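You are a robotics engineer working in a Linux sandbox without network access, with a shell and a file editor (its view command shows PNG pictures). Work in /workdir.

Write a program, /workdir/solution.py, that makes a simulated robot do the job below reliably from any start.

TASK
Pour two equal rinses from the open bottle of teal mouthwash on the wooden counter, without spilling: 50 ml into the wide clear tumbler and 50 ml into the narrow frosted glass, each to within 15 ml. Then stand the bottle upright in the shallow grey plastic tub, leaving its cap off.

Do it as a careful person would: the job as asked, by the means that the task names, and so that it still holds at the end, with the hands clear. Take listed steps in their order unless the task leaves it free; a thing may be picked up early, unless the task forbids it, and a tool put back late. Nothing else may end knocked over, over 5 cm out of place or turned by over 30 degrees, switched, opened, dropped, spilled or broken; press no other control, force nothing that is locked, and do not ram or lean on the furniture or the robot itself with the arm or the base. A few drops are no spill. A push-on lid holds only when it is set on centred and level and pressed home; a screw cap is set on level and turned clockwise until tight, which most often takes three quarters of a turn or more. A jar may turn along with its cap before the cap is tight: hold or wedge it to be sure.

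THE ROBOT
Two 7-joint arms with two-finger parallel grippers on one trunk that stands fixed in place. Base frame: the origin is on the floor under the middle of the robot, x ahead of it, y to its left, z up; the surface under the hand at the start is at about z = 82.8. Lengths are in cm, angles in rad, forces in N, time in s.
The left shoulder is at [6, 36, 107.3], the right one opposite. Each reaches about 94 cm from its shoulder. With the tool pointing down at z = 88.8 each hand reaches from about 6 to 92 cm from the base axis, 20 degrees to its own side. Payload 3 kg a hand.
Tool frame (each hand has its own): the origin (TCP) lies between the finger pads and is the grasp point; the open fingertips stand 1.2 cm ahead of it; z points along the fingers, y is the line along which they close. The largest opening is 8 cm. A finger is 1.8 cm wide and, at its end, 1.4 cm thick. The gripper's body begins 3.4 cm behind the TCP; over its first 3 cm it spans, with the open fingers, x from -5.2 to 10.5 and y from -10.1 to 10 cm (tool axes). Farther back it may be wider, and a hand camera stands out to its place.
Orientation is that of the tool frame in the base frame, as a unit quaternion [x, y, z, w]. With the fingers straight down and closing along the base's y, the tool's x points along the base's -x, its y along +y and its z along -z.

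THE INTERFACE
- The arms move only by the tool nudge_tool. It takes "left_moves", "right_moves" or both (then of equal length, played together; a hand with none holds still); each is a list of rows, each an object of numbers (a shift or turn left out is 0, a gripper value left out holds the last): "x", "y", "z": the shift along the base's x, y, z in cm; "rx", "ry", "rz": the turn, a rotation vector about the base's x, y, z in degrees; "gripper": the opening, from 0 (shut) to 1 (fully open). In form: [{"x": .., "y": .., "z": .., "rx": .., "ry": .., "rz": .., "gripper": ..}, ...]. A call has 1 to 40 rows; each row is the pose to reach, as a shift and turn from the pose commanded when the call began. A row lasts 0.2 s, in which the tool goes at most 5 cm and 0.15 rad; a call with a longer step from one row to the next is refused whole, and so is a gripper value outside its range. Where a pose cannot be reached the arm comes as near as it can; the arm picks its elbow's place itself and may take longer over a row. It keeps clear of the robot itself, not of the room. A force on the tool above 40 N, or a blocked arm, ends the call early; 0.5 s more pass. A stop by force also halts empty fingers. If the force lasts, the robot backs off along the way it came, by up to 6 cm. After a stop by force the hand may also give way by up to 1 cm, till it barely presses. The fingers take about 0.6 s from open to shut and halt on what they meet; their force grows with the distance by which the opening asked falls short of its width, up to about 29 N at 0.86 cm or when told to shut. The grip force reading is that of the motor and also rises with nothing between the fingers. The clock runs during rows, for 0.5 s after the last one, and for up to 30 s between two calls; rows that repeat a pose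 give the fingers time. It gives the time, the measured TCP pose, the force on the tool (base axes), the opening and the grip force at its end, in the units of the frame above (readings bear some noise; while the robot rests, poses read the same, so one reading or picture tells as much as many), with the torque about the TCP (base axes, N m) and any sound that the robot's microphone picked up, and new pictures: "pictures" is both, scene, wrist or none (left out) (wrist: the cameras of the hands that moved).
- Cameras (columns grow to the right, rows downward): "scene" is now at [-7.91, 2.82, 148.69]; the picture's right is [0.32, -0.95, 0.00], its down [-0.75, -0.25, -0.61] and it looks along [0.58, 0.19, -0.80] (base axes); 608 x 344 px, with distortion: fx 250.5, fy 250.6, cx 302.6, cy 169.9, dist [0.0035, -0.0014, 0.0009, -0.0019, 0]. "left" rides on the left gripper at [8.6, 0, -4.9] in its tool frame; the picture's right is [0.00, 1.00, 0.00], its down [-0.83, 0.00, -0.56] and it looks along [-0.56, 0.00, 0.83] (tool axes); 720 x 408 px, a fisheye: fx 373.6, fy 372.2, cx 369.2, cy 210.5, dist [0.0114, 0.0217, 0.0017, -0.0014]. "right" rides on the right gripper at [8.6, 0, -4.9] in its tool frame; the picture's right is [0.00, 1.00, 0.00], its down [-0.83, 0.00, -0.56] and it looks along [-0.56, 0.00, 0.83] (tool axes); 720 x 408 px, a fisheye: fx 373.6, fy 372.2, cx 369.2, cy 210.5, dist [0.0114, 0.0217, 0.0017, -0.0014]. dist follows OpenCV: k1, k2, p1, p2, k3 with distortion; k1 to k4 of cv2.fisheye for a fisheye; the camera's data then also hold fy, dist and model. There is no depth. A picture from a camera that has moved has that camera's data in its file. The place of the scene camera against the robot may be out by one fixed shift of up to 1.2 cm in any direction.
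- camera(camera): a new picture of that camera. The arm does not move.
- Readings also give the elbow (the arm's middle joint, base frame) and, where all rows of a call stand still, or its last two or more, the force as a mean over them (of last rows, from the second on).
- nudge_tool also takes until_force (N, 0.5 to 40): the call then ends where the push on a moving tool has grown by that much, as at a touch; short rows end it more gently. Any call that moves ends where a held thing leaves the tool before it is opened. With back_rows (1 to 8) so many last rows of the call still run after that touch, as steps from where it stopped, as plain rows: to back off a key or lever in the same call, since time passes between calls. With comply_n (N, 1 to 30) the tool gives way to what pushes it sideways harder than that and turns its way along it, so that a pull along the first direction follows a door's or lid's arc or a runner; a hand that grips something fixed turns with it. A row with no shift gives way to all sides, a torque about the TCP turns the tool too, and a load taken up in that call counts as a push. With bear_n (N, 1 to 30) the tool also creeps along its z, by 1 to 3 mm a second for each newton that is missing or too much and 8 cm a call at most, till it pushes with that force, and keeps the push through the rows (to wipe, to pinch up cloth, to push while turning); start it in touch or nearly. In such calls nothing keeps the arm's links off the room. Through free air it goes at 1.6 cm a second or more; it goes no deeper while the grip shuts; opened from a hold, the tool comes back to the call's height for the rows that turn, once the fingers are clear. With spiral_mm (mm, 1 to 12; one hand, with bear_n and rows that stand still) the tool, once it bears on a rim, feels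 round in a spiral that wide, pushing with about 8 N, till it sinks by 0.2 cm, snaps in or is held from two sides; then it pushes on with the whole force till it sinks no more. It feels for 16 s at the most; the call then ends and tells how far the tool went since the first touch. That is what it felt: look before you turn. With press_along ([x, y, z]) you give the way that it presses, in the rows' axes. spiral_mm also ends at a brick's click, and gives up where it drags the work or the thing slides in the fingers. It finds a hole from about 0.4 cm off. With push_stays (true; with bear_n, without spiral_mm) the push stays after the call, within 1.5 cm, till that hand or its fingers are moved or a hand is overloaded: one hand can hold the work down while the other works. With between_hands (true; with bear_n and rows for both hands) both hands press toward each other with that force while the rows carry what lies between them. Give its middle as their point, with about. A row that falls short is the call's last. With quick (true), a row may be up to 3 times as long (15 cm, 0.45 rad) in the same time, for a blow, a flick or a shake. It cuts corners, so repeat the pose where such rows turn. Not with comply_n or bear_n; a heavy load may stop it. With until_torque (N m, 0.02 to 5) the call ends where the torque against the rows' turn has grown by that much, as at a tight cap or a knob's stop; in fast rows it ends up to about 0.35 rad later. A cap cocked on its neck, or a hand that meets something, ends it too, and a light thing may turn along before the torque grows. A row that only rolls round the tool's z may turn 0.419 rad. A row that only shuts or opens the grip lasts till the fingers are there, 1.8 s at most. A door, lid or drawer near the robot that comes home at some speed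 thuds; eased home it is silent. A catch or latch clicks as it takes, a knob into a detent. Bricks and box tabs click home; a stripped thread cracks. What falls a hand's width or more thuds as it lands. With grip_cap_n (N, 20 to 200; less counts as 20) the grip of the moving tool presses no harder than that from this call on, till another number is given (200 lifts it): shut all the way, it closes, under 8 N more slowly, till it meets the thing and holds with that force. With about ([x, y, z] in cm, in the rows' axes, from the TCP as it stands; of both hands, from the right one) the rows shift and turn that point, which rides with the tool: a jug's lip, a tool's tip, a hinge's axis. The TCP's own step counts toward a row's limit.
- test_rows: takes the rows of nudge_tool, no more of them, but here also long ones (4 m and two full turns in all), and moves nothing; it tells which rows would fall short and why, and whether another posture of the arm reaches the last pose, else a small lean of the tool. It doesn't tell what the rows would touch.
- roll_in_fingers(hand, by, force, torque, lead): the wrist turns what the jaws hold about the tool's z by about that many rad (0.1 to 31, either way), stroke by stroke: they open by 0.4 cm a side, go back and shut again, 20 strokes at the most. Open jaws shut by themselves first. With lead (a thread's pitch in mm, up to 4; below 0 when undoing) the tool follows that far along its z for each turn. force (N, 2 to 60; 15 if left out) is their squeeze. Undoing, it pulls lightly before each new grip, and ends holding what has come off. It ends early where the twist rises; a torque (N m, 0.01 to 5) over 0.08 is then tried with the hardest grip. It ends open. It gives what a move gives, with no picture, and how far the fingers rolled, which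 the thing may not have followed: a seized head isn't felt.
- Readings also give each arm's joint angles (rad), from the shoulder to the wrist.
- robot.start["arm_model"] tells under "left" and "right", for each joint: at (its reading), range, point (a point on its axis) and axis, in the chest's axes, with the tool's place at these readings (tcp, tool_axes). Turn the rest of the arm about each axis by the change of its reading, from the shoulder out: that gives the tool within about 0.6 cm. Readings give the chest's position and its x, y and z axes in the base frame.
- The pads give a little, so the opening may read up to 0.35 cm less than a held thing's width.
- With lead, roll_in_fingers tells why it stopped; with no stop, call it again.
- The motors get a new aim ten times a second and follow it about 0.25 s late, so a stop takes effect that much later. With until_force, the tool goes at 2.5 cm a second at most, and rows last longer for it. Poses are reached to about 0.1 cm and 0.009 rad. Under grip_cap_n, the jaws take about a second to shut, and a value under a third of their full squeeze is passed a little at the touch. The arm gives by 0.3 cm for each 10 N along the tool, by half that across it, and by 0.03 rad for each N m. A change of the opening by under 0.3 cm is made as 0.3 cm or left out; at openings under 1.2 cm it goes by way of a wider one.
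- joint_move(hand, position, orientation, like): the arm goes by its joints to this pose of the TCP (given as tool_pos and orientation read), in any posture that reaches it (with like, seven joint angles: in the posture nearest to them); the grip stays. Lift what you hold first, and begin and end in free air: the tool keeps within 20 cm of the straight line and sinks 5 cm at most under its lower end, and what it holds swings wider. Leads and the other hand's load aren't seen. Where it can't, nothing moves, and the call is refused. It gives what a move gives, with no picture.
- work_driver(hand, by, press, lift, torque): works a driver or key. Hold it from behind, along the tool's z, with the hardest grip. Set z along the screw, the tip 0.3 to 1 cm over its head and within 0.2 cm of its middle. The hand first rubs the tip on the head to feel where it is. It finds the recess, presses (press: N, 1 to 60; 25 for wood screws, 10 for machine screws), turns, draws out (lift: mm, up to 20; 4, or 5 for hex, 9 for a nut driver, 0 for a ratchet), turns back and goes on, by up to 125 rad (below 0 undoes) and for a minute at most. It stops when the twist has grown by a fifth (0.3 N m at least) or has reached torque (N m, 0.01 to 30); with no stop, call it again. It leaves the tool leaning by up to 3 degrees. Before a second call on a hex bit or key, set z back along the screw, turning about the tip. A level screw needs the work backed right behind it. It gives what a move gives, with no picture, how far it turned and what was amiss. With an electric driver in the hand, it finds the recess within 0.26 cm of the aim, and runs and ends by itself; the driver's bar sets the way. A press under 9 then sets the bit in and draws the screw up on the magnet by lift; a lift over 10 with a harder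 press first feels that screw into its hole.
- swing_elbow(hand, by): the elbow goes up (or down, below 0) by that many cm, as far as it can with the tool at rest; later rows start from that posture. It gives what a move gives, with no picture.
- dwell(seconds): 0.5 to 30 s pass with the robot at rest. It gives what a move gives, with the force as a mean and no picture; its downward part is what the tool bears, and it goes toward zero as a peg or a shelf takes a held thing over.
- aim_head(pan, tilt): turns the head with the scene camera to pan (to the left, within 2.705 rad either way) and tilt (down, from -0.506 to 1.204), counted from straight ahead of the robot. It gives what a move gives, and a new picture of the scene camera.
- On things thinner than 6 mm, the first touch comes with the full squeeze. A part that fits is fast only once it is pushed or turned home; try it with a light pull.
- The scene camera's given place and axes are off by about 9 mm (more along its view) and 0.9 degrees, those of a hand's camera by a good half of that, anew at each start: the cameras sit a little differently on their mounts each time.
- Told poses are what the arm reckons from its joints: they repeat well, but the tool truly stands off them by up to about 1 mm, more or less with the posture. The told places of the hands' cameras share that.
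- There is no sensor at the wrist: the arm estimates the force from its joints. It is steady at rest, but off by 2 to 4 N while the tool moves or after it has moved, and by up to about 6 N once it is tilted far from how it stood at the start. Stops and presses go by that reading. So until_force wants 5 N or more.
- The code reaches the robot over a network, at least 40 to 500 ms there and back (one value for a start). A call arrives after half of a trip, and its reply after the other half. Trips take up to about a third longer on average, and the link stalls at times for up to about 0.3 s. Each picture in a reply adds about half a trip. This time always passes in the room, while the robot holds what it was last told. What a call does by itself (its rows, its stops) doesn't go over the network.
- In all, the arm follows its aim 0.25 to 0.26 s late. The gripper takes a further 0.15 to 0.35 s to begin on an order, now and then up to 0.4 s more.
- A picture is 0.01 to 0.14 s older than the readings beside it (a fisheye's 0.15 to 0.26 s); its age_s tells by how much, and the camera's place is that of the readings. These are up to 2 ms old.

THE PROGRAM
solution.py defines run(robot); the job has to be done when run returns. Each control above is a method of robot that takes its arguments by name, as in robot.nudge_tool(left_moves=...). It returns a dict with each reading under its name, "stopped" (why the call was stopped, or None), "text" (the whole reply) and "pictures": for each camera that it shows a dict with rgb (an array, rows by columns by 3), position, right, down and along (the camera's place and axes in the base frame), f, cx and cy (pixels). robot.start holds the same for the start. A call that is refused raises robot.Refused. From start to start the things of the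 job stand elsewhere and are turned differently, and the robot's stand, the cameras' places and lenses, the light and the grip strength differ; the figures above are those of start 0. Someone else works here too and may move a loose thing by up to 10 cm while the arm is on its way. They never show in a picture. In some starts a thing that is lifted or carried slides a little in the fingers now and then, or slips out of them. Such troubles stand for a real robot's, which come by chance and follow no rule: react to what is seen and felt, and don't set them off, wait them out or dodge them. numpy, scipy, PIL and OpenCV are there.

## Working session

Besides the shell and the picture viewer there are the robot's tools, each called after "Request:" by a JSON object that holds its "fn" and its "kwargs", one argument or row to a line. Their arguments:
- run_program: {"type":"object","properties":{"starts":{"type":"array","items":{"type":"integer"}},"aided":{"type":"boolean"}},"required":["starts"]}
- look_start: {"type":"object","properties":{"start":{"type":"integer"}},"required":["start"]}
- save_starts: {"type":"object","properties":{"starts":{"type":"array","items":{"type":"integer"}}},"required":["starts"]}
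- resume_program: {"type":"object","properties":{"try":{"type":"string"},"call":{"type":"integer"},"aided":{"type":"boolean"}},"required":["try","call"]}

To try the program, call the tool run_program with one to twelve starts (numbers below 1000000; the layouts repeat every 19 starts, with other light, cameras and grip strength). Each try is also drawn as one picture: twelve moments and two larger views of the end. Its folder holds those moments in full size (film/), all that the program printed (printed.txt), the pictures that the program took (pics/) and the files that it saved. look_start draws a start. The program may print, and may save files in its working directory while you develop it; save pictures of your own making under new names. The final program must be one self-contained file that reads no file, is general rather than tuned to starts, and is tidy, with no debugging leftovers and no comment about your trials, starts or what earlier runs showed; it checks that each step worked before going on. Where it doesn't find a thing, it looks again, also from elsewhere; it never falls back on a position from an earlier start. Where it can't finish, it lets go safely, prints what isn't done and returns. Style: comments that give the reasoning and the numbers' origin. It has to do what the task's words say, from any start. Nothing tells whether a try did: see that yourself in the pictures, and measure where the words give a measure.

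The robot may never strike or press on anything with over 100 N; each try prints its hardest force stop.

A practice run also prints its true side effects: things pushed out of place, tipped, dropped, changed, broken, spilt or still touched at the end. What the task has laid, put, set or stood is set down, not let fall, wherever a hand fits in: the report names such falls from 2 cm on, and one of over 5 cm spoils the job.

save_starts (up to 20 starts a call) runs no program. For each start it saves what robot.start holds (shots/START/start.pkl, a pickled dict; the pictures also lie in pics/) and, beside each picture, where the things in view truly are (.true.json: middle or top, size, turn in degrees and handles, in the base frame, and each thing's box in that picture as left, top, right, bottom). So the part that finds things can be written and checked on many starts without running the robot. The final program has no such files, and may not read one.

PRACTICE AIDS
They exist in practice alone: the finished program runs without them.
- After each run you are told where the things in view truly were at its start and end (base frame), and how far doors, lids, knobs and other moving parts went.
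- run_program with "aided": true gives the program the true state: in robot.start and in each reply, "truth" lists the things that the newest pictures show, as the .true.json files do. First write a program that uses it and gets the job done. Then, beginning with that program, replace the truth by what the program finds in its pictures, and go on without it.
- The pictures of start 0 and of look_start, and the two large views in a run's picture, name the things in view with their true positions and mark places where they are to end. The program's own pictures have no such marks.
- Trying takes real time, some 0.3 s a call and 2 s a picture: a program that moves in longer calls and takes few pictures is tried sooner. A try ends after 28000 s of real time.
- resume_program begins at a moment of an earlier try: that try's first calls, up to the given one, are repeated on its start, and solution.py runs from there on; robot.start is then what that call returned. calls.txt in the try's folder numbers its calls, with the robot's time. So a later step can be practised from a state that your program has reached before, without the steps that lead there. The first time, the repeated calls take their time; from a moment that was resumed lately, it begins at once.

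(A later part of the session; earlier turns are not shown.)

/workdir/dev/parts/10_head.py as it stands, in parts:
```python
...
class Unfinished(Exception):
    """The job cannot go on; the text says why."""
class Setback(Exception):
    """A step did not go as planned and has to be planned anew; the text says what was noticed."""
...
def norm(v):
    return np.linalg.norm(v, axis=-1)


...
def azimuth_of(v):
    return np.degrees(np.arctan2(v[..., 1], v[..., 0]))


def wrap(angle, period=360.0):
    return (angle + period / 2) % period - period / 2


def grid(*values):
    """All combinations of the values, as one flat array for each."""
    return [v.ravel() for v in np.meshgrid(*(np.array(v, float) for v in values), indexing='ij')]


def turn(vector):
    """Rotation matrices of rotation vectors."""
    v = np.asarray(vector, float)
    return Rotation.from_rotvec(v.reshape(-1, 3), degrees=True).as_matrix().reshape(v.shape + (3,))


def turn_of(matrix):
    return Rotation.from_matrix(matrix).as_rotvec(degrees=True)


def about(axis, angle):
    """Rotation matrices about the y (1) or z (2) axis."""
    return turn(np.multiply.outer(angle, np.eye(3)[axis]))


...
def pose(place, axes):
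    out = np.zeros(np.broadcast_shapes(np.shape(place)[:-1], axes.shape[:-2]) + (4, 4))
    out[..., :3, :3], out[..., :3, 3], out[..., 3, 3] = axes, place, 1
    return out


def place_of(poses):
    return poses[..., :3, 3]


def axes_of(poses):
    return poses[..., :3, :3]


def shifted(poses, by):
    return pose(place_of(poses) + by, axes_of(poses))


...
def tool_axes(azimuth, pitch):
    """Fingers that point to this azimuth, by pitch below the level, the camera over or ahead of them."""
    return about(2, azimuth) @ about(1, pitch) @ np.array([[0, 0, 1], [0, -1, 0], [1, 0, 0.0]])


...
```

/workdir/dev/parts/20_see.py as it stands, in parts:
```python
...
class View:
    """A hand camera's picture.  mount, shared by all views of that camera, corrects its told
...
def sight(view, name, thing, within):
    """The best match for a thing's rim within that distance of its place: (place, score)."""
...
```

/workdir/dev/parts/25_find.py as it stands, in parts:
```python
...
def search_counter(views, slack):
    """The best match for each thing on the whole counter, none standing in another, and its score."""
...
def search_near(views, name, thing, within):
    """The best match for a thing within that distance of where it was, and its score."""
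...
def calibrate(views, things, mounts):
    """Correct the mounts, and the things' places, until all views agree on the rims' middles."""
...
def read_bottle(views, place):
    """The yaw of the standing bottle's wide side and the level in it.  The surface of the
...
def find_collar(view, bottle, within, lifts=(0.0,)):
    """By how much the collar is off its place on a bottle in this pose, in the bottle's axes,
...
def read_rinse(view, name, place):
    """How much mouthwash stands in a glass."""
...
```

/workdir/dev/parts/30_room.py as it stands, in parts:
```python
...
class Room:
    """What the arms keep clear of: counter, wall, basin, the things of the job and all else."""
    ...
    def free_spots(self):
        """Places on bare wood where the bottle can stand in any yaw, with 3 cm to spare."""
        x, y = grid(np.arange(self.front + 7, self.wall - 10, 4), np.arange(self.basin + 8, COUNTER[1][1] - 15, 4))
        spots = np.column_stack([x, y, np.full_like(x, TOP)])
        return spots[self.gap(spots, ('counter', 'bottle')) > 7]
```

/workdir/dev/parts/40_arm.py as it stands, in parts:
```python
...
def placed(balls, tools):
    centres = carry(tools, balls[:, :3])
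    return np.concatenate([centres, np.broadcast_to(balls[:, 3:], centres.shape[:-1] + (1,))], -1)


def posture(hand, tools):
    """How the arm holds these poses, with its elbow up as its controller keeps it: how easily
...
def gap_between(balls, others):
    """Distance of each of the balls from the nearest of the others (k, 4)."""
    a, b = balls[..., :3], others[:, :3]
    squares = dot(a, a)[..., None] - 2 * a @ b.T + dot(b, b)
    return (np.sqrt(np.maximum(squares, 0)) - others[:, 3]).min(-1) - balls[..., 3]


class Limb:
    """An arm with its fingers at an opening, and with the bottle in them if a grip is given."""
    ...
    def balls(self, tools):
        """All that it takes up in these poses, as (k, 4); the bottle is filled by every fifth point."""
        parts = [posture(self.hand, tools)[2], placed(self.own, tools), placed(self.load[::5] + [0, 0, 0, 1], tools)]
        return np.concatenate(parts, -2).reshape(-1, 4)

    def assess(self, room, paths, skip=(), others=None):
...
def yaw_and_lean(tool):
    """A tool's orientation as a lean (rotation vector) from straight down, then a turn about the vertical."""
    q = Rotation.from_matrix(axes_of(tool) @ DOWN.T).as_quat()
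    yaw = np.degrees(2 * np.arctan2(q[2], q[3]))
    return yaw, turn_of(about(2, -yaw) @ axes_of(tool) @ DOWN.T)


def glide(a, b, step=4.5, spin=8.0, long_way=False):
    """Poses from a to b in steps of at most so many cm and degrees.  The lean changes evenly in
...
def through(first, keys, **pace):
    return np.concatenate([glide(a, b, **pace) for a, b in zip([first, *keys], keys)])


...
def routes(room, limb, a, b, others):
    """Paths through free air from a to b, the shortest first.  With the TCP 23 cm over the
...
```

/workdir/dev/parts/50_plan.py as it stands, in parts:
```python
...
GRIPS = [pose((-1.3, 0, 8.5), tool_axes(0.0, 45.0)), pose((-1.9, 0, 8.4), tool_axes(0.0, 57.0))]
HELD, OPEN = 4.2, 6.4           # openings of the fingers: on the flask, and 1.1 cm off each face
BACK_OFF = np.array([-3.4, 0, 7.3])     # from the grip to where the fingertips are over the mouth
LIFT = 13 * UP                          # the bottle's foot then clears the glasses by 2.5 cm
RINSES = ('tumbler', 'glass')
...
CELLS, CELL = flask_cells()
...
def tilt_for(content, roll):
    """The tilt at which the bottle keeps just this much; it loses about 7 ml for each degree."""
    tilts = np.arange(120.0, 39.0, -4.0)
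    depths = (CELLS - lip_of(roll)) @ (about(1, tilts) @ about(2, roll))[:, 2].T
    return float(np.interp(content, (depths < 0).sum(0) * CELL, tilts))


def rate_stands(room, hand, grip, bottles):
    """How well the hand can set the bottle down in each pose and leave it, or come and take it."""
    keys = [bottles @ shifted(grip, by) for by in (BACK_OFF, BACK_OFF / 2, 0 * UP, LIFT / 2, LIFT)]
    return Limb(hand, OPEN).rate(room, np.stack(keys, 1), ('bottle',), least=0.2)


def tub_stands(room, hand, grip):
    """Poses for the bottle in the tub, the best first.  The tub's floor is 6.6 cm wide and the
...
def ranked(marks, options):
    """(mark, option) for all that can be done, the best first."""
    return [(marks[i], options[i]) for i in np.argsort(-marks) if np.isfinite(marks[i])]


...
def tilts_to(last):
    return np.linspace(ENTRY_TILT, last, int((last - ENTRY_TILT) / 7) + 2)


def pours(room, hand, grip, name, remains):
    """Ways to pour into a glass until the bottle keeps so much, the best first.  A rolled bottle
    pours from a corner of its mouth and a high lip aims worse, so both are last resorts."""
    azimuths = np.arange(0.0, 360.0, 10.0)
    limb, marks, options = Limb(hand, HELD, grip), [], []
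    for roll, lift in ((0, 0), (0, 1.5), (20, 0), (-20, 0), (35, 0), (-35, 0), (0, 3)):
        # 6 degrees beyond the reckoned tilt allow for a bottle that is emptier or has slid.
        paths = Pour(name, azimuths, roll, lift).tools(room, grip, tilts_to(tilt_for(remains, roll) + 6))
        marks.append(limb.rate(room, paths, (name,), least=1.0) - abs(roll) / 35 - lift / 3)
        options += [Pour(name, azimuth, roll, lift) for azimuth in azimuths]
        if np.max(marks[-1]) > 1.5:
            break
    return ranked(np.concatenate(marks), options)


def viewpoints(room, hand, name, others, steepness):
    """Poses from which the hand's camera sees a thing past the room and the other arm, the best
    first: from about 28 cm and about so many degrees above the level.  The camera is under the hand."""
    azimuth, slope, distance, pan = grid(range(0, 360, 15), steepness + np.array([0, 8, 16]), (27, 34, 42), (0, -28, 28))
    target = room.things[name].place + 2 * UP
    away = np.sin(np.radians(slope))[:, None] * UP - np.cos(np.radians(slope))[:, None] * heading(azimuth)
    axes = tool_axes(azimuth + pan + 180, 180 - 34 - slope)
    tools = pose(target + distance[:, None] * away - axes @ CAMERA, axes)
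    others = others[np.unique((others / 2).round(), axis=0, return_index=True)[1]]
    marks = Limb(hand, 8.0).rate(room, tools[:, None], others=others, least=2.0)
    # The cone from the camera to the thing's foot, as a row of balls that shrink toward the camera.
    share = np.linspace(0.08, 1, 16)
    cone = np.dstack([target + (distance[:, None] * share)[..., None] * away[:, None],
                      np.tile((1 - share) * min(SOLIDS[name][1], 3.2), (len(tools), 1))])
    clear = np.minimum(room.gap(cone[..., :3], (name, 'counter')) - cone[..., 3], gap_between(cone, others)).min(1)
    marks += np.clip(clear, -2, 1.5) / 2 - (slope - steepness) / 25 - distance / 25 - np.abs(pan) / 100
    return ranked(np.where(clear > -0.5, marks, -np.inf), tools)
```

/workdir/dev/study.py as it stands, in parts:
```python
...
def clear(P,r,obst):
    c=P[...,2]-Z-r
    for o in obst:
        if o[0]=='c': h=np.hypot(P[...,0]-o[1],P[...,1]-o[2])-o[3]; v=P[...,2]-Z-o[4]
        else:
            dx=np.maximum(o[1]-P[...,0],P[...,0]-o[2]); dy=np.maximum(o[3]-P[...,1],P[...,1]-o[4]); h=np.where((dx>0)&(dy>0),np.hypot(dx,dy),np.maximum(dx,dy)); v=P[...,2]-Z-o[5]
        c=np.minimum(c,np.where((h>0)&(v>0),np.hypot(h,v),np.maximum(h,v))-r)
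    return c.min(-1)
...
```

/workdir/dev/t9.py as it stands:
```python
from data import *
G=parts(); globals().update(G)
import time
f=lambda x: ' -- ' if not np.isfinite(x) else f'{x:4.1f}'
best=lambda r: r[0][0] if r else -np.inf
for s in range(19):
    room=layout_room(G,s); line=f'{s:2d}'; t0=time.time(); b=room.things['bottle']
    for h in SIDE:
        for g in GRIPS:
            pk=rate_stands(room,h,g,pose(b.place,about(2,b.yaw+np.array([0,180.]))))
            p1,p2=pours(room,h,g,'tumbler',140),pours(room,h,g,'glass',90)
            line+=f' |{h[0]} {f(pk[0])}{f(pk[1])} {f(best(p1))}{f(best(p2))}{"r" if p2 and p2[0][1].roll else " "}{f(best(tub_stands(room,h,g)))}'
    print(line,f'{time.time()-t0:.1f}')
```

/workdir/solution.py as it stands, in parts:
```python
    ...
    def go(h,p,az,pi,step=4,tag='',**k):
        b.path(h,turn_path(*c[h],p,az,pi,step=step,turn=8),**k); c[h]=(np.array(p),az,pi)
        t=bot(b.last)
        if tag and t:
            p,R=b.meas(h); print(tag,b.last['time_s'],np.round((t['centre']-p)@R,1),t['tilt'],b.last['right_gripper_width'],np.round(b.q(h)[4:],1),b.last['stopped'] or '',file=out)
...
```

View /tmp/a.png

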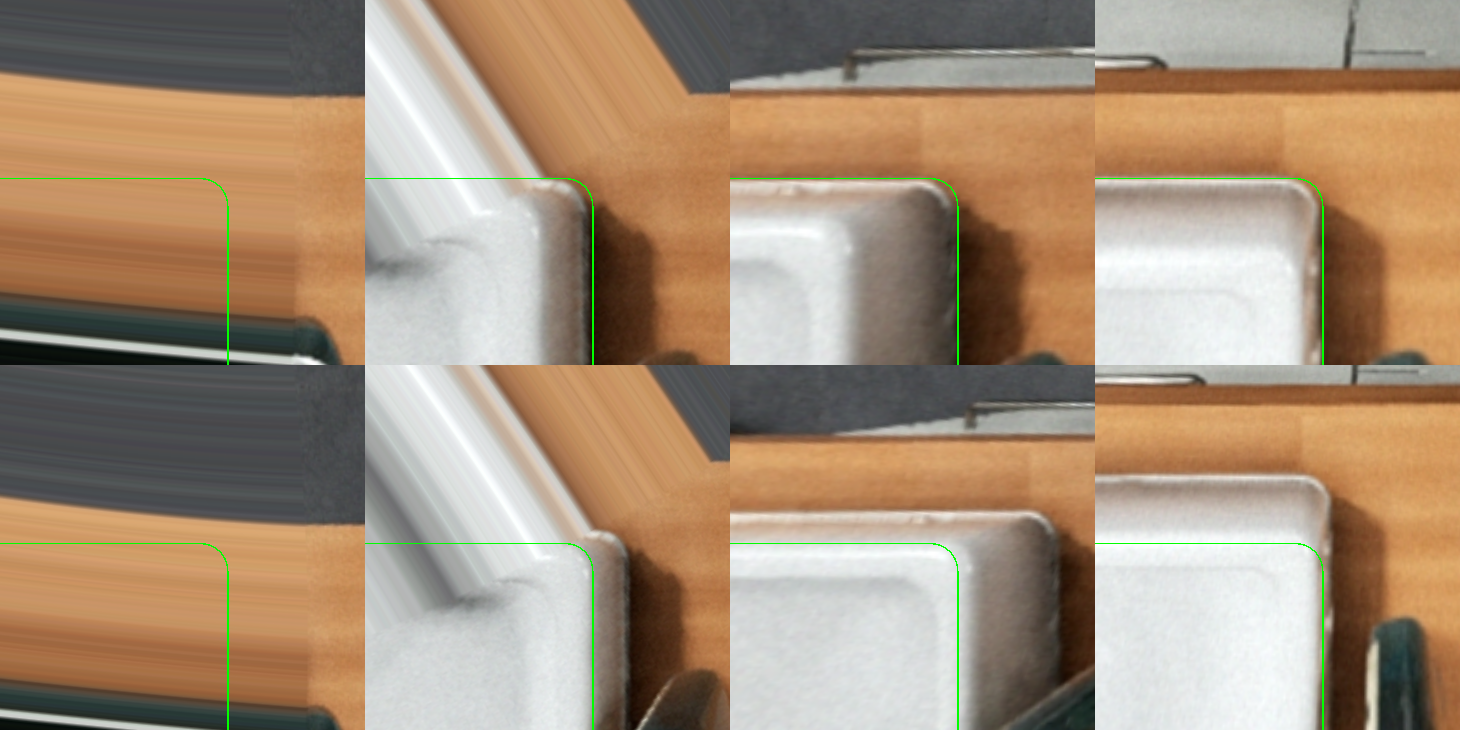

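```bash
cd /workdir/dev && sed -i 's|- abs(roll) / 35 - lift / 3)|- np.sqrt(abs(roll)) / 5 - lift / 3)|' parts/50_plan.py && python - <<'E'
p='parts/50_plan.py'; s=open(p).read()
s=s.replace("def viewpoints(room, hand, name, others, steepness):","def viewpoints(room, hand, name, steepness, others, screens):")
s=s.replace('''    """Poses from which the hand's camera sees a thing past the room and the other arm, the best
    first: from about 28 cm and about so many degrees above the level.  The camera is under the hand."""''','''    """Poses from which the hand's camera, under the hand, sees a thing from about 27 cm and so
    many degrees above the level, the best first.  The arm keeps clear of the balls in others,
    and its sight of those in screens."""''')
s=s.replace("    others = others[np.unique((others / 2).round(), axis=0, return_index=True)[1]]\n","")
s=s.replace("gap_between(cone, others)","gap_between(cone, screens)")
open(p,'w').write(s)
p='parts/40_arm.py'; s=open(p).read()
s=s.replace('''        """All that it takes up in these poses, as (k, 4); the bottle is filled by every fifth point."""
        parts = [posture(self.hand, tools)[2], placed(self.own, tools), placed(self.load[::5] + [0, 0, 0, 1], tools)]
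        return np.concatenate(parts, -2).reshape(-1, 4)
''','''        """All that it takes up in these poses, as (k, 4), thinned out to one ball in 2 cm."""
        parts = [posture(self.hand, tools)[2], placed(self.own, tools), placed(self.load, tools)]
        balls = np.concatenate(parts, -2).reshape(-1, 4)
        return balls[np.unique((balls / 2).round(), axis=0, return_index=True)[1]] + [0, 0, 0, 0.5]
''')
open(p,'w').write(s)
E
cat > parts/60_drive.py <<'E'


# ---------------------------------------------------------------------------- driving

class Lost(Setback):
    """The bottle is no longer in the fingers."""


class Arms:
    """The robot's controls, in terms of poses."""

    def __init__(self, robot):
        self.robot, self.reading = robot, robot.start
        self.mounts = {hand: np.zeros(6) for hand in SIDE}

    def tool(self, hand):
        axes = Rotation.from_quat(self.reading[hand + '_orientation']).as_matrix()
        return pose(self.reading[hand + '_tool_pos'], axes)

    def opening(self, hand):
        return self.reading[hand + '_gripper_width']

    def look(self, hand):
        return View(self.robot.camera(camera=hand)['pictures'][hand], self.mounts[hand])

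    def rows(self, hand, path):
        """Rows count from the commanded pose, which is the measured one to 0.1 cm."""
        now = self.tool(hand)
        moves = np.column_stack([place_of(path) - place_of(now), turn_of(axes_of(path) @ axes_of(now).T)])
        return {hand + '_moves': [dict(zip(('x', 'y', 'z', 'rx', 'ry', 'rz'), row)) for row in moves.tolist()]}

    def reaches(self, hand, path):
        some = np.unique(np.linspace(len(path) - 1, 0, 40).round().astype(int))
        try:
            return 'every row is in reach' in self.robot.test_rows(**self.rows(hand, path[some]))['text']
        except self.robot.Refused:
            return False

    def nudge(self, **arguments):
        """One call; returns why it was stopped, if it was."""
        self.reading = self.robot.nudge_tool(**arguments)
        if 'left the tool' in (self.reading['stopped'] or ''):
            raise Lost('the bottle left the fingers')
        return self.reading['stopped']

    def follow(self, hand, path, rest=0):
        """Go along the path, 0.2 s for each pose, and stay for rest rows at its end."""
        path = np.concatenate([path] + [path[-1:]] * rest)
        for part in np.array_split(path, -(-len(path) // 40)):
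            stopped = self.nudge(**self.rows(hand, part))
            if stopped:
                raise Setback(f'the {hand} arm was stopped: {stopped}')
        error = np.linalg.inv(path[-1]) @ self.tool(hand)
        if norm(place_of(error)) > 1.0 or norm(turn_of(axes_of(error))) > 4:
            raise Setback(f'the {hand} arm fell short')

    def move(self, hand, keys, rest=0, **pace):
        self.follow(hand, through(self.tool(hand), keys, **pace), rest)

    def feel(self, hand, goal, step):
        """Go toward the goal until the hand meets something; returns whether it did.
        The force reading drifts by up to 4 N on the move, so a touch is 8 N."""
        return bool(self.nudge(**self.rows(hand, glide(self.tool(hand), goal, step)), until_force=8))

    def set_fingers(self, hand, opening):
        self.nudge(**{hand + '_moves': [{'gripper': opening / 8}]})
E
cat > parts/70_job.py <<'E'


# ---------------------------------------------------------------------------- the job

def parking(hand):
    """Out to the side and 37 cm over the counter, where the arm is in no one's way."""
    return pose((38, 52 * SIDE[hand], 120), tool_axes(180.0, 90.0))


def survey_poses(hand):
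    """Four views from 35 cm over the counter.  The wrist turns by 135 degrees between them,
    which sets the errors of the camera's mount apart from those of the things' places."""
    s = SIDE[hand]
    return [pose((x, s * y - 4, z), tool_axes(180.0 + s * swing, pitch))
            for x, y, z, swing, pitch in ((67, 18, 119, -85, 82), (54, 17, 116, -35, 82),
                                          (49, 0, 121, 0, 85), (58, -8, 117, 50, 82))]


class Hold:
    """The bottle in a hand.  grip is the tool's pose in the bottle's frame, as last seen."""

    LIMIT = 1.2     # after sliding by 2 cm the pads would be on the shoulder

    def __init__(self, hand, style, steps, grip, bias):
        self.hand, self.style, self.steps = hand, style, steps
        self.first = self.grip = grip
        self.bias = bias
        self.slid = 0.0

    def track(self, view, tool, may_turn=True):
        """Follow the bottle's sliding by its collar.  The pads leave it two ways to go: out along
        the fingers, and round the line between them."""
        bottle = tool @ np.linalg.inv(self.grip)
        offset, score = find_collar(view, shifted(bottle, axes_of(bottle) @ self.bias), 1.8, np.arange(-1.2, 1.21, 0.2))
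        if score < 0.25:
            return
        shift = offset * [1, 0, 1]
        if may_turn:
            lever = COLLAR_HEIGHT * UP - place_of(self.grip)
            ways = np.column_stack([self.grip[:3, 2], np.radians(np.cross([0, 1, 0], lever))])
            out, angle = np.linalg.lstsq(ways, shift, rcond=None)[0]
            spin = about(1, angle)
            self.grip = pose(place_of(self.grip) - spin.T @ (out * self.grip[:3, 2]), spin.T @ axes_of(self.grip))
        else:
            self.grip = shifted(self.grip, -shift)
        self.slid = norm(place_of(self.grip) - place_of(self.first))


class Job:
    def __init__(self, robot):
        self.arms = Arms(robot)
        self.todo = [*RINSES, 'tub']
        self.poured = dict.fromkeys(RINSES, 0.0)
        self.room = self.hold = self.filled = None
        self.barred = set()         # (hand, style of grip, step) that the arm turned out not to reach

    # ------------------------------------------------------------------------ going places

    def limb(self, hand):
        holds = self.hold and self.hold.hand == hand
        return Limb(hand, self.arms.opening(hand), self.hold.grip if holds else None)

    def balls(self, hand):
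        return self.limb(hand).balls(self.arms.tool(hand))

    def travel(self, hand, goal, then=(), rest=0):
        """Go to the goal through free air, if the arm can also go on from there through the
        poses in then, and back.  Returns whether it went."""
        onward = [through(goal, [*then, *then[-2::-1], goal], spin=16.0)] if len(then) else []
        for path in routes(self.room, self.limb(hand), self.arms.tool(hand), goal, self.balls(OTHER[hand]))[:2]:
            if self.arms.reaches(hand, np.concatenate([path] + onward)):
                self.arms.follow(hand, path, rest)
                return True
        return False

    def park(self, hand):
        if norm(place_of(self.arms.tool(hand)) - place_of(parking(hand))) < 2:
            return
        for _ in range(3):
            if self.travel(hand, parking(hand)):
                return
            self.arms.move(hand, [shifted(self.arms.tool(hand), 5 * UP)])
        raise Setback(f'the {hand} arm finds no way out')

    def watch(self, name, steepness, hand, others, screens):
        """Bring a hand's camera to bear on a thing; returns whether a viewpoint was reached."""
        options = viewpoints(self.room, hand, name, steepness, others, screens)
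        return any(self.travel(hand, tool, rest=1) for _, tool in options[:8])

    # ------------------------------------------------------------------------ looking

    def tour(self):
        """Pictures of the whole counter, from both hands in turn."""
        views = []
        for hand in ('right', 'left'):
            for tool in survey_poses(hand):
                self.arms.move(hand, [tool], rest=1)
                views.append(self.arms.look(hand))
            self.arms.move(hand, [parking(hand)])
        return views

    def closer_views(self, name):
        """Up to four pictures of where a thing is thought to be, from well apart, by the free hands."""
        views, seen_from = [], []
        for hand in SIDE:
            if self.hold and self.hold.hand == hand:
                continue
            others = self.balls(OTHER[hand])
            for _, tool in viewpoints(self.room, hand, name, 50, others, others)[:150]:
                fresh = all(norm(place_of(tool) - place) > 16 for place in seen_from)
                if len(views) < 4 and fresh and self.travel(hand, tool, rest=1):
                    views.append(self.arms.look(hand))
                    seen_from.append(place_of(tool))
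            self.park(hand)
        return views

    def survey(self):
        """Find the things, the room and the cameras' true mounts, and see how full the bottle is."""
        views = [View(self.arms.reading['pictures'][hand], self.arms.mounts[hand]) for hand in SIDE]
        self.arms.move('left', [parking('left')])
        views += self.tour()
        calibrate(views, search_counter(views, 1.2)[0], self.arms.mounts)
        for attempt in range(3):
            things, scores = search_counter(views, 0.3)
            calibrate(views, things, self.arms.mounts)
            self.room = Room(views, things)
            weakest = min(scores, key=scores.get)
            if scores[weakest] > 0.55:
                break
            if attempt == 2:
                raise Unfinished(f'the {weakest} was not found')
            views += self.closer_views(weakest)
        yaw, level = read_bottle(views, things['bottle'].place)
        things['bottle'] = things['bottle']._replace(yaw=yaw)
        self.filled = (CELLS[:, 2] < level).sum() * CELL

    def find_again(self, name):
        """Look for a thing that is not where it was; it may have been moved by 10 cm."""
        things = self.room.things
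        for _ in range(2):
            views = self.closer_views(name)
            thing, score = search_near(views, name, things[name], 13) if views else (None, 0)
            if score > 0.5:
                if name == 'bottle':
                    thing = thing._replace(yaw=read_bottle(views, thing.place)[0])
                things[name] = thing
                return
            if score > 0.3:
                things[name] = thing
        raise Unfinished(f'the {name} no longer stands where it was, and was not found near there')

    def confirm(self, name, view):
        """Make sure that a thing still stands where it did."""
        thing = self.room.things[name]
        place, score = sight(view, name, thing, 1.5)
        print(f'confirm {name} {np.round(place - thing.place, 2)} {score:.2f}')
        if score < 0.35 or norm(place - thing.place) > 0.9:
            raise Moved(name)

    def track(self, may_turn=True):
        hand = self.hold.hand
        self.hold.track(self.arms.look(hand), self.arms.tool(hand), may_turn)

    # ------------------------------------------------------------------------ choosing hands

    def content(self):
        return self.filled - sum(self.poured.values())

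    def ways(self, hand, grip, step):
        if step == 'tub':
            return tub_stands(self.room, hand, grip)
        remains = self.filled - RINSE * (RINSES.index(step) + 1)
        return pours(self.room, hand, grip, step, remains)

    def prospects(self):
        """For each hand and style of grip, the steps that it does well from now on without a
        new grip, and a mark for them.  Well is a mark of 1.2, or as good as any other's."""
        marks = {}
        for hand, style, step in itertools.product(SIDE, range(len(GRIPS)), self.todo):
            ways = [] if (hand, style, step) in self.barred else self.ways(hand, GRIPS[style], step)
            marks.setdefault(step, {})[hand, style] = ways[0][0] if ways else -np.inf
        if max(marks[self.todo[0]].values()) == -np.inf:
            raise Unfinished(f'neither arm reaches the {self.todo[0]}')
        prospects = {}
        for option in marks[self.todo[0]]:
            steps = list(itertools.takewhile(
                lambda step: marks[step][option] > min(1.2, max(marks[step].values()) - 0.25), self.todo))
            prospects[option] = steps, sum(1 + marks[step][option] / 4 for step in steps)
        return prospects

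    # ------------------------------------------------------------------------ taking and setting down

    def take(self):
        """Take the bottle with the hand and grip that get farthest, and lift it."""
        bottle = self.room.things['bottle']
        ends = pose(bottle.place, about(2, bottle.yaw + np.array([0.0, 180.0])))
        options = []
        for (hand, style), (steps, worth) in self.prospects().items():
            for mark, end in ranked(rate_stands(self.room, hand, GRIPS[style], ends), ends):
                options.append((worth + 2.5 * min(mark, 1.4) + mark / 4, hand, style, steps, end))
        for _, hand, style, steps, end in sorted(options, key=lambda option: -option[0]):
            self.park(OTHER[hand])
            if abs(self.arms.opening(hand) - OPEN) > 0.3:
                self.arms.set_fingers(hand, OPEN)
            grip = GRIPS[style]
            if self.travel(hand, end @ shifted(grip, BACK_OFF), [end @ grip, end @ shifted(grip, LIFT)], rest=1):
                return self.grasp(hand, style, steps, end)
        raise Unfinished('neither hand can get at the bottle')

    def grasp(self, hand, style, steps, bottle):
        arms, grip = self.arms, GRIPS[style]
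        # From here the collar is 13 cm from the camera and is placed to 0.2 cm.
        offset, score = find_collar(arms.look(hand), bottle, 1.5)
        print(f'pre-grasp {hand} {style} {steps} {np.round(offset, 2)} {score:.2f}')
        if score < 0.5 or norm(offset) > 1.2:
            raise Moved('bottle')
        bottle = shifted(bottle, axes_of(bottle) @ offset)
        arms.move(hand, [bottle @ shifted(grip, share * BACK_OFF) for share in (0.85, 0)], step=1.5)
        arms.set_fingers(hand, 0)
        lifts = np.arange(-0.8, 0.81, 0.2)
        offset, score = find_collar(arms.look(hand), arms.tool(hand) @ np.linalg.inv(grip), 1.5, lifts)
        print(f'gripped {arms.opening(hand)} {np.round(offset, 2)} {score:.2f}')
        # The pads give, so the opening reads up to 0.35 cm less than the flask's thickness.
        if abs(arms.opening(hand) - (HELD - 0.15)) > 0.4 or score < 0.2 or abs(offset[0]) > 0.9:
            self.let_go(hand, bottle @ shifted(grip, BACK_OFF))
            raise Moved('bottle')
        # The bottle still stands, centred between the pads: only the offset along its wide side
        # is real, and the rest is this camera's error.
        self.hold = Hold(hand, style, steps, shifted(grip, -offset * [1, 0, 0]), offset * [0, 1, 1])
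        tool = arms.tool(hand)
        arms.follow(hand, shifted(tool, np.multiply.outer([0.04, 0.12, 0.25, 0.45, 0.7, 1], LIFT)))

    def let_go(self, hand, clear):
        """Open the fingers and draw them off the standing bottle, to the pose clear."""
        self.hold = None
        self.arms.set_fingers(hand, OPEN)
        self.arms.move(hand, [clear], step=1.5, rest=1)

    def set_down(self, bottle):
        """Lower the bottle from LIFT over this pose until it stands, and let go."""
        arms, hand = self.arms, self.hold.hand
        self.track()
        grip = self.hold.grip
        # It is felt down from above the tub's rim; the arm stops 0.25 s late, so it ends slowly.
        arms.move(hand, [shifted(bottle, height * UP) @ grip for height in (10, 3.2)], step=3.0)
        for height, step in ((0.7, 0.5), (-1.8, 0.2), (-1.8, 0.2)):
            met = arms.feel(hand, shifted(bottle, height * UP) @ grip, step)
            foot = place_of(arms.tool(hand) @ np.linalg.inv(grip)) - place_of(bottle)
            print(f'set down {met} {np.round(foot, 2)}')
            if met and foot[2] < 0.7:
                break
            if met and foot[2] > 1.6:
                arms.move(hand, [shifted(bottle, LIFT) @ grip], step=3.0)
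                raise Setback('the bottle met something on its way down')
        else:
            arms.move(hand, [shifted(bottle, LIFT) @ grip], step=3.0)
            raise Setback('the bottle met no floor')
        self.room.things['bottle'] = Thing(place_of(bottle) * [1, 1, 0] + TOP * UP, azimuth_of(bottle[:3, 0]))
        self.let_go(hand, shifted(arms.tool(hand), axes_of(bottle) @ BACK_OFF))
        offset, score = find_collar(arms.look(hand), bottle, 2.0)
        print(f'stands {np.round(offset, 2)} {score:.2f}')
        if score < 0.5:
            raise Moved('bottle')
        self.room.things['bottle'] = self.room.things['bottle']._replace(
            place=self.room.things['bottle'].place + axes_of(bottle) @ offset)

    def go_over(self, stands):
        """Carry the bottle to LIFT over the first of these poses that the arm reaches; returns it."""
        grip = self.hold.grip
        for _, bottle in stands[:6]:
            then = [bottle @ grip, bottle @ shifted(grip, BACK_OFF)]
            if self.travel(self.hold.hand, shifted(bottle, LIFT) @ grip, then):
                return bottle
        return None

    def stand_aside(self, takers):
        """Stand the bottle on free wood, where one of the takers (hand, style, worth) can get at it."""
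        hand, grip = self.hold.hand, self.hold.grip
        self.park(OTHER[hand])
        now = self.arms.tool(hand)
        spots = self.room.free_spots()
        spot, yaw = grid(range(len(spots)), range(0, 360, 15))
        bottles = pose(spots[spot.astype(int)], about(2, yaw))
        # Of equally good places the nearest is taken: a cm counts like two degrees of turning.
        effort = norm(place_of(bottles) - place_of(now)) + np.abs(wrap(yaw - yaw_and_lean(now)[0])) / 2
        marks = rate_stands(self.room, hand, grip, bottles) - effort / 150
        best = np.argsort(-marks)[:400]
        bottles, marks = bottles[best], marks[best]
        if takers:
            ends = [bottles, bottles @ pose(0 * UP, about(2, 180.0))]
            marks = marks + np.max([rate_stands(self.room, taker, GRIPS[style], end) + worth
                                    for taker, style, worth in takers for end in ends], 0)
        bottle = self.go_over(ranked(marks, bottles))
        if bottle is None:
            raise Setback('no place was reached to stand the bottle')
        self.set_down(bottle)

    # ------------------------------------------------------------------------ the steps

    def observe(self, name, steepness, tools, screening):
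        """Bring the free hand's camera to a thing, clear of the holding arm in all these poses
        and with a free sight past it in the screening ones, and check the thing's place."""
        limb, watcher = self.limb(self.hold.hand), OTHER[self.hold.hand]
        if not self.watch(name, steepness, watcher, limb.balls(tools), limb.balls(screening)):
            return False
        self.confirm(name, self.arms.look(watcher))
        return True

    def pour(self, name):
        """Fill a glass to its rinse; returns False if this hold cannot get at it."""
        hand = self.hold.hand
        self.park(OTHER[hand])
        tried = []
        for _, way in self.ways(hand, self.hold.grip, name):
            if len(tried) == 5 or any(abs(wrap(way.azimuth - azimuth)) < 15 for azimuth in tried):
                continue
            tried.append(way.azimuth)
            last = tilt_for(self.content() + self.poured[name] - RINSE, way.roll) + 6
            tools = way.tools(self.room, self.hold.grip, tilts_to(last))
            if self.travel(hand, tools[0], tools[1:]) and self.observe(name, 30, tools, tools[-4:]):
                self.track()
                if self.hold.slid < Hold.LIMIT:
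                    self.fill(way)
                return True
        return False

    def fill(self, way):
        """Tip the bottle step by step, by what the other hand's camera reads in the glass."""
        arms, name, hand = self.arms, way.name, self.hold.hand
        watcher, place = OTHER[hand], self.room.things[name].place
        # The reckoned tilt is good to 5 degrees; it is the first step that allows for this.
        tilt = tilt_for(self.content(), way.roll) - 9
        try:
            arms.move(hand, way.tools(self.room, self.hold.grip, tilts_to(tilt)))
            self.confirm(name, arms.look(watcher))
            ahead = 4
            for _ in range(14):
                self.track(may_turn=False)
                if self.hold.slid > Hold.LIMIT + 0.4:
                    break
                before, content = self.poured[name], self.content()
                per_degree = 20 / (tilt_for(content - 20, way.roll) - tilt_for(content, way.roll))
                tilt += ahead + min((RINSE - before) / per_degree, 5)
                arms.move(hand, way.tools(self.room, self.hold.grip, [tilt]), spin=3.0)
                for k in range(6):
                    self.poured[name] = read_rinse(arms.look(watcher), name, place)
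                    print(f'{name} tilt {tilt:.1f} t {arms.reading["time_s"]:.1f} {self.poured[name]:.1f}')
                    arms.reading = arms.robot.dwell(seconds=0.5)
                ahead = 0
                if self.poured[name] > RINSE - 4:
                    break
        finally:
            if self.hold:
                arms.move(hand, way.tools(self.room, self.hold.grip, tilts_to(tilt)[-2::-1]))
        self.poured[name] = read_rinse(arms.look(watcher), name, place)
        print(f'{name}: {self.poured[name]:.0f} ml')
        if self.poured[name] > RINSE - 8:
            self.todo.remove(name)

    def put_in_tub(self):
        """Stand the bottle in the tub; returns False if this hold cannot get at it."""
        hand = self.hold.hand
        self.park(OTHER[hand])
        bottle = self.go_over(self.ways(hand, self.hold.grip, 'tub'))
        if bottle is None:
            return False
        tools = np.array([shifted(bottle, by) @ self.hold.grip for by in (LIFT, LIFT / 2, 0 * UP)])
        if not self.observe('tub', 40, tools, tools[0]):
            return False
        self.set_down(bottle)
        self.todo.remove('tub')
        return True

    def advance(self):
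        """Do the next thing that brings the job on."""
        if not self.hold:
            return self.take()
        self.track()
        hold, step = self.hold, self.todo[0]
        print(f'advance {step} {hold.steps} slid {hold.slid:.2f} t {self.arms.reading["time_s"]}')
        if step not in hold.steps or hold.slid > Hold.LIMIT:
            self.stand_aside([(*option, worth) for option, (steps, worth) in self.prospects().items() if steps])
        elif not (self.put_in_tub() if step == 'tub' else self.pour(step)):
            self.barred.add((hold.hand, hold.style, step))
            hold.steps = []

    def work(self):
        self.survey()
        for _ in range(30):
            if not self.todo:
                return
            try:
                self.advance()
            except Moved as moved:
                print(f'The {moved} is not where it was; looking again.')
                self.find_again(str(moved))
        raise Unfinished('too many setbacks')


class Moved(Setback):
    """The named thing is not where it was."""


def run(robot):
    job = Job(robot)
    job.work()
    for hand in SIDE:
        job.park(hand)
E
cat > tail.py <<'E'


# ---- dev tail: logs calls, never part of the final program
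import pickle as _pk, sys as _sys, traceback as _tb, time as _tm
_run = run
class _Spy:
    def __init__(s, r): s._r = r; s.log = []; s.start = r.start; s.Refused = r.Refused; s.n = 0; s.t = 0
    def __getattr__(s, k):
        f = getattr(s._r, k)
        def g(**kw):
            r = f(**kw); s.n += 1; s.t = r.get('time_s', s.t)
            d = {a: b for a, b in r.items() if a != 'pictures'}
            j = _J[0]
            st = dict(todo=list(j.todo), things=j.room and {n: tuple(t) for n, t in j.room.things.items()}, mounts={h: m.copy() for h, m in j.arms.mounts.items()},
                      hold=j.hold and dict(j.hold.__dict__), tools={h: j.arms.tool(h) for h in SIDE}, poured=dict(j.poured), filled=j.filled)
            s.log.append((s.n, k, {a: (len(b) if isinstance(b, list) else b) for a, b in kw.items()}, d, st, _sys._getframe(2).f_code.co_name))
            if k == 'test_rows' and 'every row' not in r['text']: print('   TEST', r['text'][:230])
            if r.get('stopped'): print('   STOP', r['stopped'][:80])
            return r
        return g
_J = [None]; _init = Job.__init__
def _i(s, r): _J[0] = s; _init(s, r)
Job.__init__ = _i
def run(robot):
    global print
    spy = _Spy(robot); out = open('log.txt', 'w'); import builtins
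    def print(*a): builtins.print(f'[{spy.n} {spy.t:.1f}]', *a, file=out); out.flush()
    try: _run(spy)
    except Exception: _tb.print_exc(file=out); builtins.print('CRASH', _tb.format_exc()[-300:])
    finally:
        j = _J[0]; builtins.print('todo', j.todo, {k: round(v) for k, v in j.poured.items()}, 'filled', j.filled and round(j.filled), 't', spy.t)
        _pk.dump(spy.log, open('calls.pkl', 'wb')); out.close()
E
cat > build.sh <<'E'
#!/bin/sh
# build.sh [dev]: assemble solution.py (dev adds the logging tail)
cd /workdir/dev; cat parts/*.py > ../solution.py
[ "$1" = dev ] && cat tail.py >> ../solution.py
python -c "import ast;ast.parse(open('/workdir/solution.py').read())"
E
chmod +x build.sh; ./build.sh dev
```

```text
(no output)
```

Request:
{"fn": "run_program", "kwargs": {
  "starts": [3,8],
  "aided": true
}}

```text
start 3: the program ran to its end; ended at 176 s after 117 calls; force stops 0; side effects: none; picture: runs/009_start3/film.png
truly, at the start (base frame, cm): mouthwash bottle middle [68.5, -15.1, 90.1], turned -110.0 degrees; rinsing cup middle [62.3, 0.2, 87.4], turned 103.0 degrees; toothbrush glass middle [49.8, -8.0, 88.1], turned -30.0 degrees; drip tub middle [90.1, -13.3, 84.2], turned 89.0 degrees; soap dispenser pump middle [88.8, 22.0, 98.8], slid to -0.0 (shut 0.0, open 1.4)
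truly, at the end (base frame, cm): mouthwash bottle middle [60.2, 8.4, 90.1], turned -35.0 degrees; rinsing cup middle [62.3, 0.2, 87.4], turned 103.0 degrees; toothbrush glass middle [49.8, -8.0, 88.1], turned -30.0 degrees; drip tub middle [90.1, -13.3, 84.2], turned 89.0 degrees; cleaning sponge middle [80.0, 19.0, 84.3]; ultraviolet box start button middle [76.3, 34.0, 86.1], slid to -0.0 (shut 0.0, open 0.3); soap dispenser pump middle [88.8, 22.0, 98.8], slid to -0.0 (shut 0.0, open 1.4); top vanity drawer middle [68.6, -1.9, 68.2], slid to 0.0 (shut 0.0, open 35.0); soap dispenser middle [90.0, 22.0, 89.5], turned -90.0 degrees; basin plug middle [90.0, 12.0, 84.1], turned -90.0 degrees; ultraviolet box middle [81.6, 42.0, 85.3], turned -90.0 degrees; ultraviolet box lid middle [83.4, 42.0, 88.5], turned to -0.0 degrees (shut 0.0, open 100.0); soap bar middle [92.0, 0.0, 84.1], turned -70.0 degrees; hair clay jar lid middle [105.2, -10.2, 127.2], turned -98.0 degrees; hair clay jar middle [105.2, -10.2, 124.5], turned -98.0 degrees
truly, parts that move: soap dispenser pump slides from 0 (shut) to 14 (open) mm: -0 at the start, -0 to -0 on the way, -0 at the end; ultraviolet box start button slides from 0 (shut) to 3 (open) mm: -0 at the start, -0 to -0 on the way, -0 at the end; ultraviolet box lid turns from 0 (shut) to 100 (open) degrees: -0 at the start, -0 to -0 on the way, -0 at the end; top vanity drawer slides from 0 (shut) to 350 (open) mm: 0 at the start, 0 to 0 on the way, 0 at the end; battery charger power switch turns from 0 (shut) to 12 (open) degrees: -0 at the start, -0 to -0 on the way, -0 at the end; battery tester test button slides from 0 (shut) to 3 (open) mm: -0 at the start, -0 to -0 on the way, -0 at the end
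CRASH on.py", line 983, in find_again
    views = self.closer_views(name)
  File "solution.py", line 956, in closer_views
    self.park(hand)
    ~~~~~~~~~^^^^^^
  File "solution.py", line 925, in park
    raise Setback(f'the {hand} arm finds no way out')
<run_path>.Setback: the left arm finds no way out

todo ['tumbler', 'glass', 'tub'] {'tumbler': 0, 'glass': 0} filled 194 t 176.2

start 8: the program ran to its end; ended at 121 s after 80 calls; force stops 0; side effects: mouthwash is still touched; picture: runs/009_start8/film.png
truly, at the start (base frame, cm): mouthwash bottle middle [77.3, -32.3, 90.1], turned -66.0 degrees; rinsing cup middle [57.0, -9.0, 87.4], turned 145.0 degrees; toothbrush glass middle [53.3, 17.6, 88.1], turned 179.0 degrees; drip tub middle [60.6, -27.1, 84.2], turned -98.0 degrees; soap dispenser pump middle [88.8, 17.0, 98.8], slid to -0.0 (shut 0.0, open 1.4); ultraviolet box start button middle [76.3, 29.0, 86.1], slid to -0.0 (shut 0.0, open 0.3); cleaning sponge middle [80.0, 14.0, 84.3]; soap dispenser middle [90.0, 17.0, 89.5], turned -90.0 degrees
truly, at the end (base frame, cm): mouthwash bottle middle [54.2, -5.7, 97.5], turned -50.0 degrees; rinsing cup middle [58.0, -10.1, 87.4], turned 145.0 degrees; toothbrush glass middle [53.3, 17.6, 88.1], turned 179.0 degrees; drip tub middle [60.6, -27.1, 84.2], turned -98.0 degrees; top vanity drawer middle [68.6, -7.0, 68.2], slid to 0.0 (shut 0.0, open 35.0); cleaning sponge middle [80.0, 14.0, 84.3]; basin plug middle [90.0, 7.0, 84.1], turned -90.0 degrees; soap bar middle [92.0, -5.0, 84.1], turned -70.0 degrees; ultraviolet box start button middle [76.3, 29.0, 86.1], slid to -0.0 (shut 0.0, open 0.3); soap dispenser middle [90.0, 17.0, 89.5], turned -90.0 degrees
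truly, parts that move: soap dispenser pump slides from 0 (shut) to 14 (open) mm: -0 at the start, -0 to -0 on the way, -0 at the end; ultraviolet box start button slides from 0 (shut) to 3 (open) mm: -0 at the start, -0 to -0 on the way, -0 at the end; ultraviolet box lid turns from 0 (shut) to 100 (open) degrees: -0 at the start, -0 to -0 on the way, -0 at the end; top vanity drawer slides from 0 (shut) to 350 (open) mm: 0 at the start, 0 to 0 on the way, 0 at the end; basin tap lever turns from 0 (shut) to 26 (open) degrees: -0 at the start, -0 to -0 on the way, -0 at the end; battery charger power switch turns from 0 (shut) to 12 (open) degrees: -0 at the start, -0 to -0 on the way, -0 at the end
CRASH    self.find_again(str(moved))
    ~~~~~~~~~~~~~~~^^^^^^^^^^^^
  File "solution.py", line 992, in find_again
    raise Unfinished(f'the {name} no longer stands where it was, and was not found near there')
<run_path>.Unfinished: the tumbler no longer stands where it was, and was not found near there

todo ['tumbler', 'glass', 'tub'] {'tumbler': 35, 'glass': 0} filled 194 t 120.9
```

```bash
cd /workdir/runs && for s in 3 8; do grep -v '^  ' 009_start$s/log.txt | cut -c1-260 | head -60; done; wc -l ../solution.py
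```

```text
[23 54.9] pre-grasp right 1 ['tumbler', 'glass', 'tub'] [0.01 0.05 0.  ] 0.97
[26 58.8] gripped 4.07 [ 0.05  0.07 -0.18] 0.53
[28 60.9] advance tumbler ['tumbler', 'glass', 'tub'] slid 0.62 t 60.9
[29 60.9]    TEST right hand would fall short: row 18, 19, 20, 21, 22, 23, 24, 25, 26, 27, 28, 29, 30, 31, 32, 33, 34, 35, 36, 37, 38, 39, 40 (row 18: joint 7 at its end (1 is at the shoulder); short by 0.3 cm and 2.688 rad; another posture of the 
[30 60.9]    TEST right hand would fall short: row 18, 19, 20, 21, 22, 23, 24, 25, 26, 27, 28, 29, 30, 31, 32, 33, 34, 35, 36, 37, 38, 39, 40 (row 18: joint 7 at its end (1 is at the shoulder); short by 0.8 cm and 2.618 rad; another posture of the 
[31 60.9]    TEST right hand would fall short: row 19, 20, 21, 22, 23, 24, 25, 26, 27, 28, 29, 30, 31, 32, 33, 34, 35, 36, 37, 38, 39, 40 (row 19: joint 7 at its end (1 is at the shoulder); short by 0.7 cm and 2.705 rad; another posture of the arm 
[32 60.9]    TEST right hand would fall short: row 19, 20, 21, 22, 23, 24, 25, 26, 27, 28, 29, 30, 31, 32, 33, 34, 35, 36, 37, 38, 39, 40 (row 19: joint 7 at its end (1 is at the shoulder); short by 0.4 cm and 2.74 rad; another posture of the arm r
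[33 60.9]    TEST right hand would fall short: row 20, 21, 22, 23, 24, 25, 26, 27, 28, 29, 30, 31, 32, 33, 34, 35, 36, 37, 38, 39, 40 (row 20: joint 7 at its end (1 is at the shoulder); short by 0.4 cm and 2.723 rad; another posture of the arm reac
[34 60.9]    TEST right hand would fall short: row 21, 22, 23, 24, 25, 26, 27, 28, 29, 30, 31, 32, 33, 34, 35, 36, 37, 38, 39, 40 (row 21: joint 7 at its end (1 is at the shoulder); short by 0.7 cm and 2.618 rad; another posture of the arm reaches 
[35 60.9]    TEST right hand would fall short: row 20, 21, 22, 23, 24, 25, 26, 27, 28, 29, 30, 31, 32, 33, 34, 35, 36, 37, 38, 39, 40 (row 20: joint 7 at its end (1 is at the shoulder); short by 0.5 cm and 2.827 rad; another posture of the arm reac
[36 60.9]    TEST right hand would fall short: row 21, 22, 23, 24, 25, 26, 27, 28, 29, 30, 31, 32, 33, 34, 35, 36, 37, 38, 39, 40 (row 21: joint 7 at its end (1 is at the shoulder); short by 0.4 cm and 2.81 rad; another posture of the arm reaches t
[37 60.9]    TEST right hand would fall short: row 18, 19, 20, 21, 22, 23, 24, 25, 26, 27, 28, 29, 30, 31, 32, 33, 34, 35, 36, 37, 38, 39, 40 (row 18: joint 7 at its end (1 is at the shoulder); short by 0.6 cm and 2.478 rad; another posture of the 
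[38 60.9]    TEST right hand would fall short: row 18, 19, 20, 21, 22, 23, 24, 25, 26, 27, 28, 29, 30, 31, 32, 33, 34, 35, 36, 37, 38, 39, 40 (row 18: joint 7 at its end (1 is at the shoulder); short by 0.4 cm and 2.566 rad; another posture of the 
[39 60.9] advance tumbler [] slid 1.11 t 60.9
[44 69.7] set down False [ 0.02 -0.18  0.62]
[45 72.4]    STOP stopped in row 10 (right hand): the force on the tool changed by as much as was 
[45 72.4] set down True [-0.04  0.07 -0.42]
[48 75.7] stands [-1.93 -0.16  0.  ] 0.66
[51 83.5] pre-grasp right 0 ['tumbler', 'glass', 'tub'] [ 0.44 -0.07  0.  ] 0.98
[54 87.5] gripped 4.14 [-0.02  0.01 -0.21] 0.61
[56 89.7] advance tumbler ['tumbler', 'glass', 'tub'] slid 0.59 t 89.7
[61 97.5] confirm tumbler [-0.08  0.19  0.  ] 0.58
[63 97.5] advance tumbler ['tumbler', 'glass', 'tub'] slid 2.88 t 97.5
[70 109.5] set down False [0.03 0.05 0.72]
[71 112.8]    STOP stopped in row 13 (right hand): the force on the tool changed by as much as was 
[71 112.8] set down True [ 0.09 -0.03 -1.23]
[74 116.1] stands [1.21 0.04 0.  ] 0.93
[77 119.4] pre-grasp right 0 ['tumbler', 'glass', 'tub'] [0.04 0.01 0.  ] 0.98
[80 123.3] gripped 4.14 [ 0.05  0.16 -0.16] 0.64
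[82 125.4] advance tumbler ['tumbler', 'glass', 'tub'] slid 0.70 t 125.4
[87 132.7] confirm tumbler [ 0.05 -0.09  0.  ] 0.65
[89 132.7] advance tumbler ['tumbler', 'glass', 'tub'] slid 2.71 t 132.7
[96 145.6] set down False [ 0.01 -0.03  0.64]
[97 148.6]    STOP stopped in row 12 (right hand): the force on the tool changed by as much as was 
[97 148.6] set down True [ 0.02 -0.   -0.91]
[100 152.2] stands [-0.51 -0.44  0.  ] 0.62
[103 156.1] pre-grasp right 0 ['tumbler', 'glass', 'tub'] [ 0.3  -0.14  0.  ] 0.61
[106 159.7] gripped 0.0 [-0.88  0.54 -0.53] 0.25
[108 163.5] The bottle is not where it was; looking again.
Traceback (most recent call last):
<run_path>.Moved: bottle

During handling of the above exception, another exception occurred:

Traceback (most recent call last):
<run_path>.Setback: the left arm finds no way out
[23 54.5] pre-grasp right 1 ['tumbler', 'glass', 'tub'] [ 0.04 -0.04  0.  ] 0.98
[26 58.6] gripped 4.1 [-0.09 -0.05 -0.16] 0.49
[28 61.0] advance tumbler ['tumbler', 'glass', 'tub'] slid 0.32 t 61.0
[33 70.4] confirm tumbler [-0.26 -0.29  0.  ] 0.52
[36 73.2] confirm tumbler [-0.26 -0.13  0.  ] 0.53
[39 75.6] tumbler tilt 75.8 t 75.6 0.0
[41 77.2] tumbler tilt 75.8 t 77.2 9.9
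[43 78.7] tumbler tilt 75.8 t 78.7 18.0
[45 80.2] tumbler tilt 75.8 t 80.2 21.7
[47 81.7] tumbler tilt 75.8 t 81.7 21.8
[49 83.2] tumbler tilt 75.8 t 83.2 22.0
[53 86.3] tumbler tilt 79.8 t 86.3 28.3
[55 87.8] tumbler tilt 79.8 t 87.8 37.7
[57 89.3] tumbler tilt 79.8 t 89.3 43.0
[59 90.8] tumbler tilt 79.8 t 90.8 47.4
[61 92.3] tumbler tilt 79.8 t 92.3 49.2
[63 93.9] tumbler tilt 79.8 t 93.9 51.1
[66 97.8] tumbler: 35 ml
[67 97.8] advance tumbler ['tumbler', 'glass', 'tub'] slid 0.38 t 97.8
[74 110.4] confirm tumbler [ 0.26 -0.19  0.  ] 0.46
[77 114.0] confirm tumbler [ 0.61 -1.18  0.  ] 0.51
[78 116.2] The tumbler is not where it was; looking again.
Traceback (most recent call last):
<run_path>.Moved: tumbler

During handling of the above exception, another exception occurred:

Traceback (most recent call last):
<run_path>.Unfinished: the tumbler no longer stands where it was, and was not found near there
1282 ../solution.py
```

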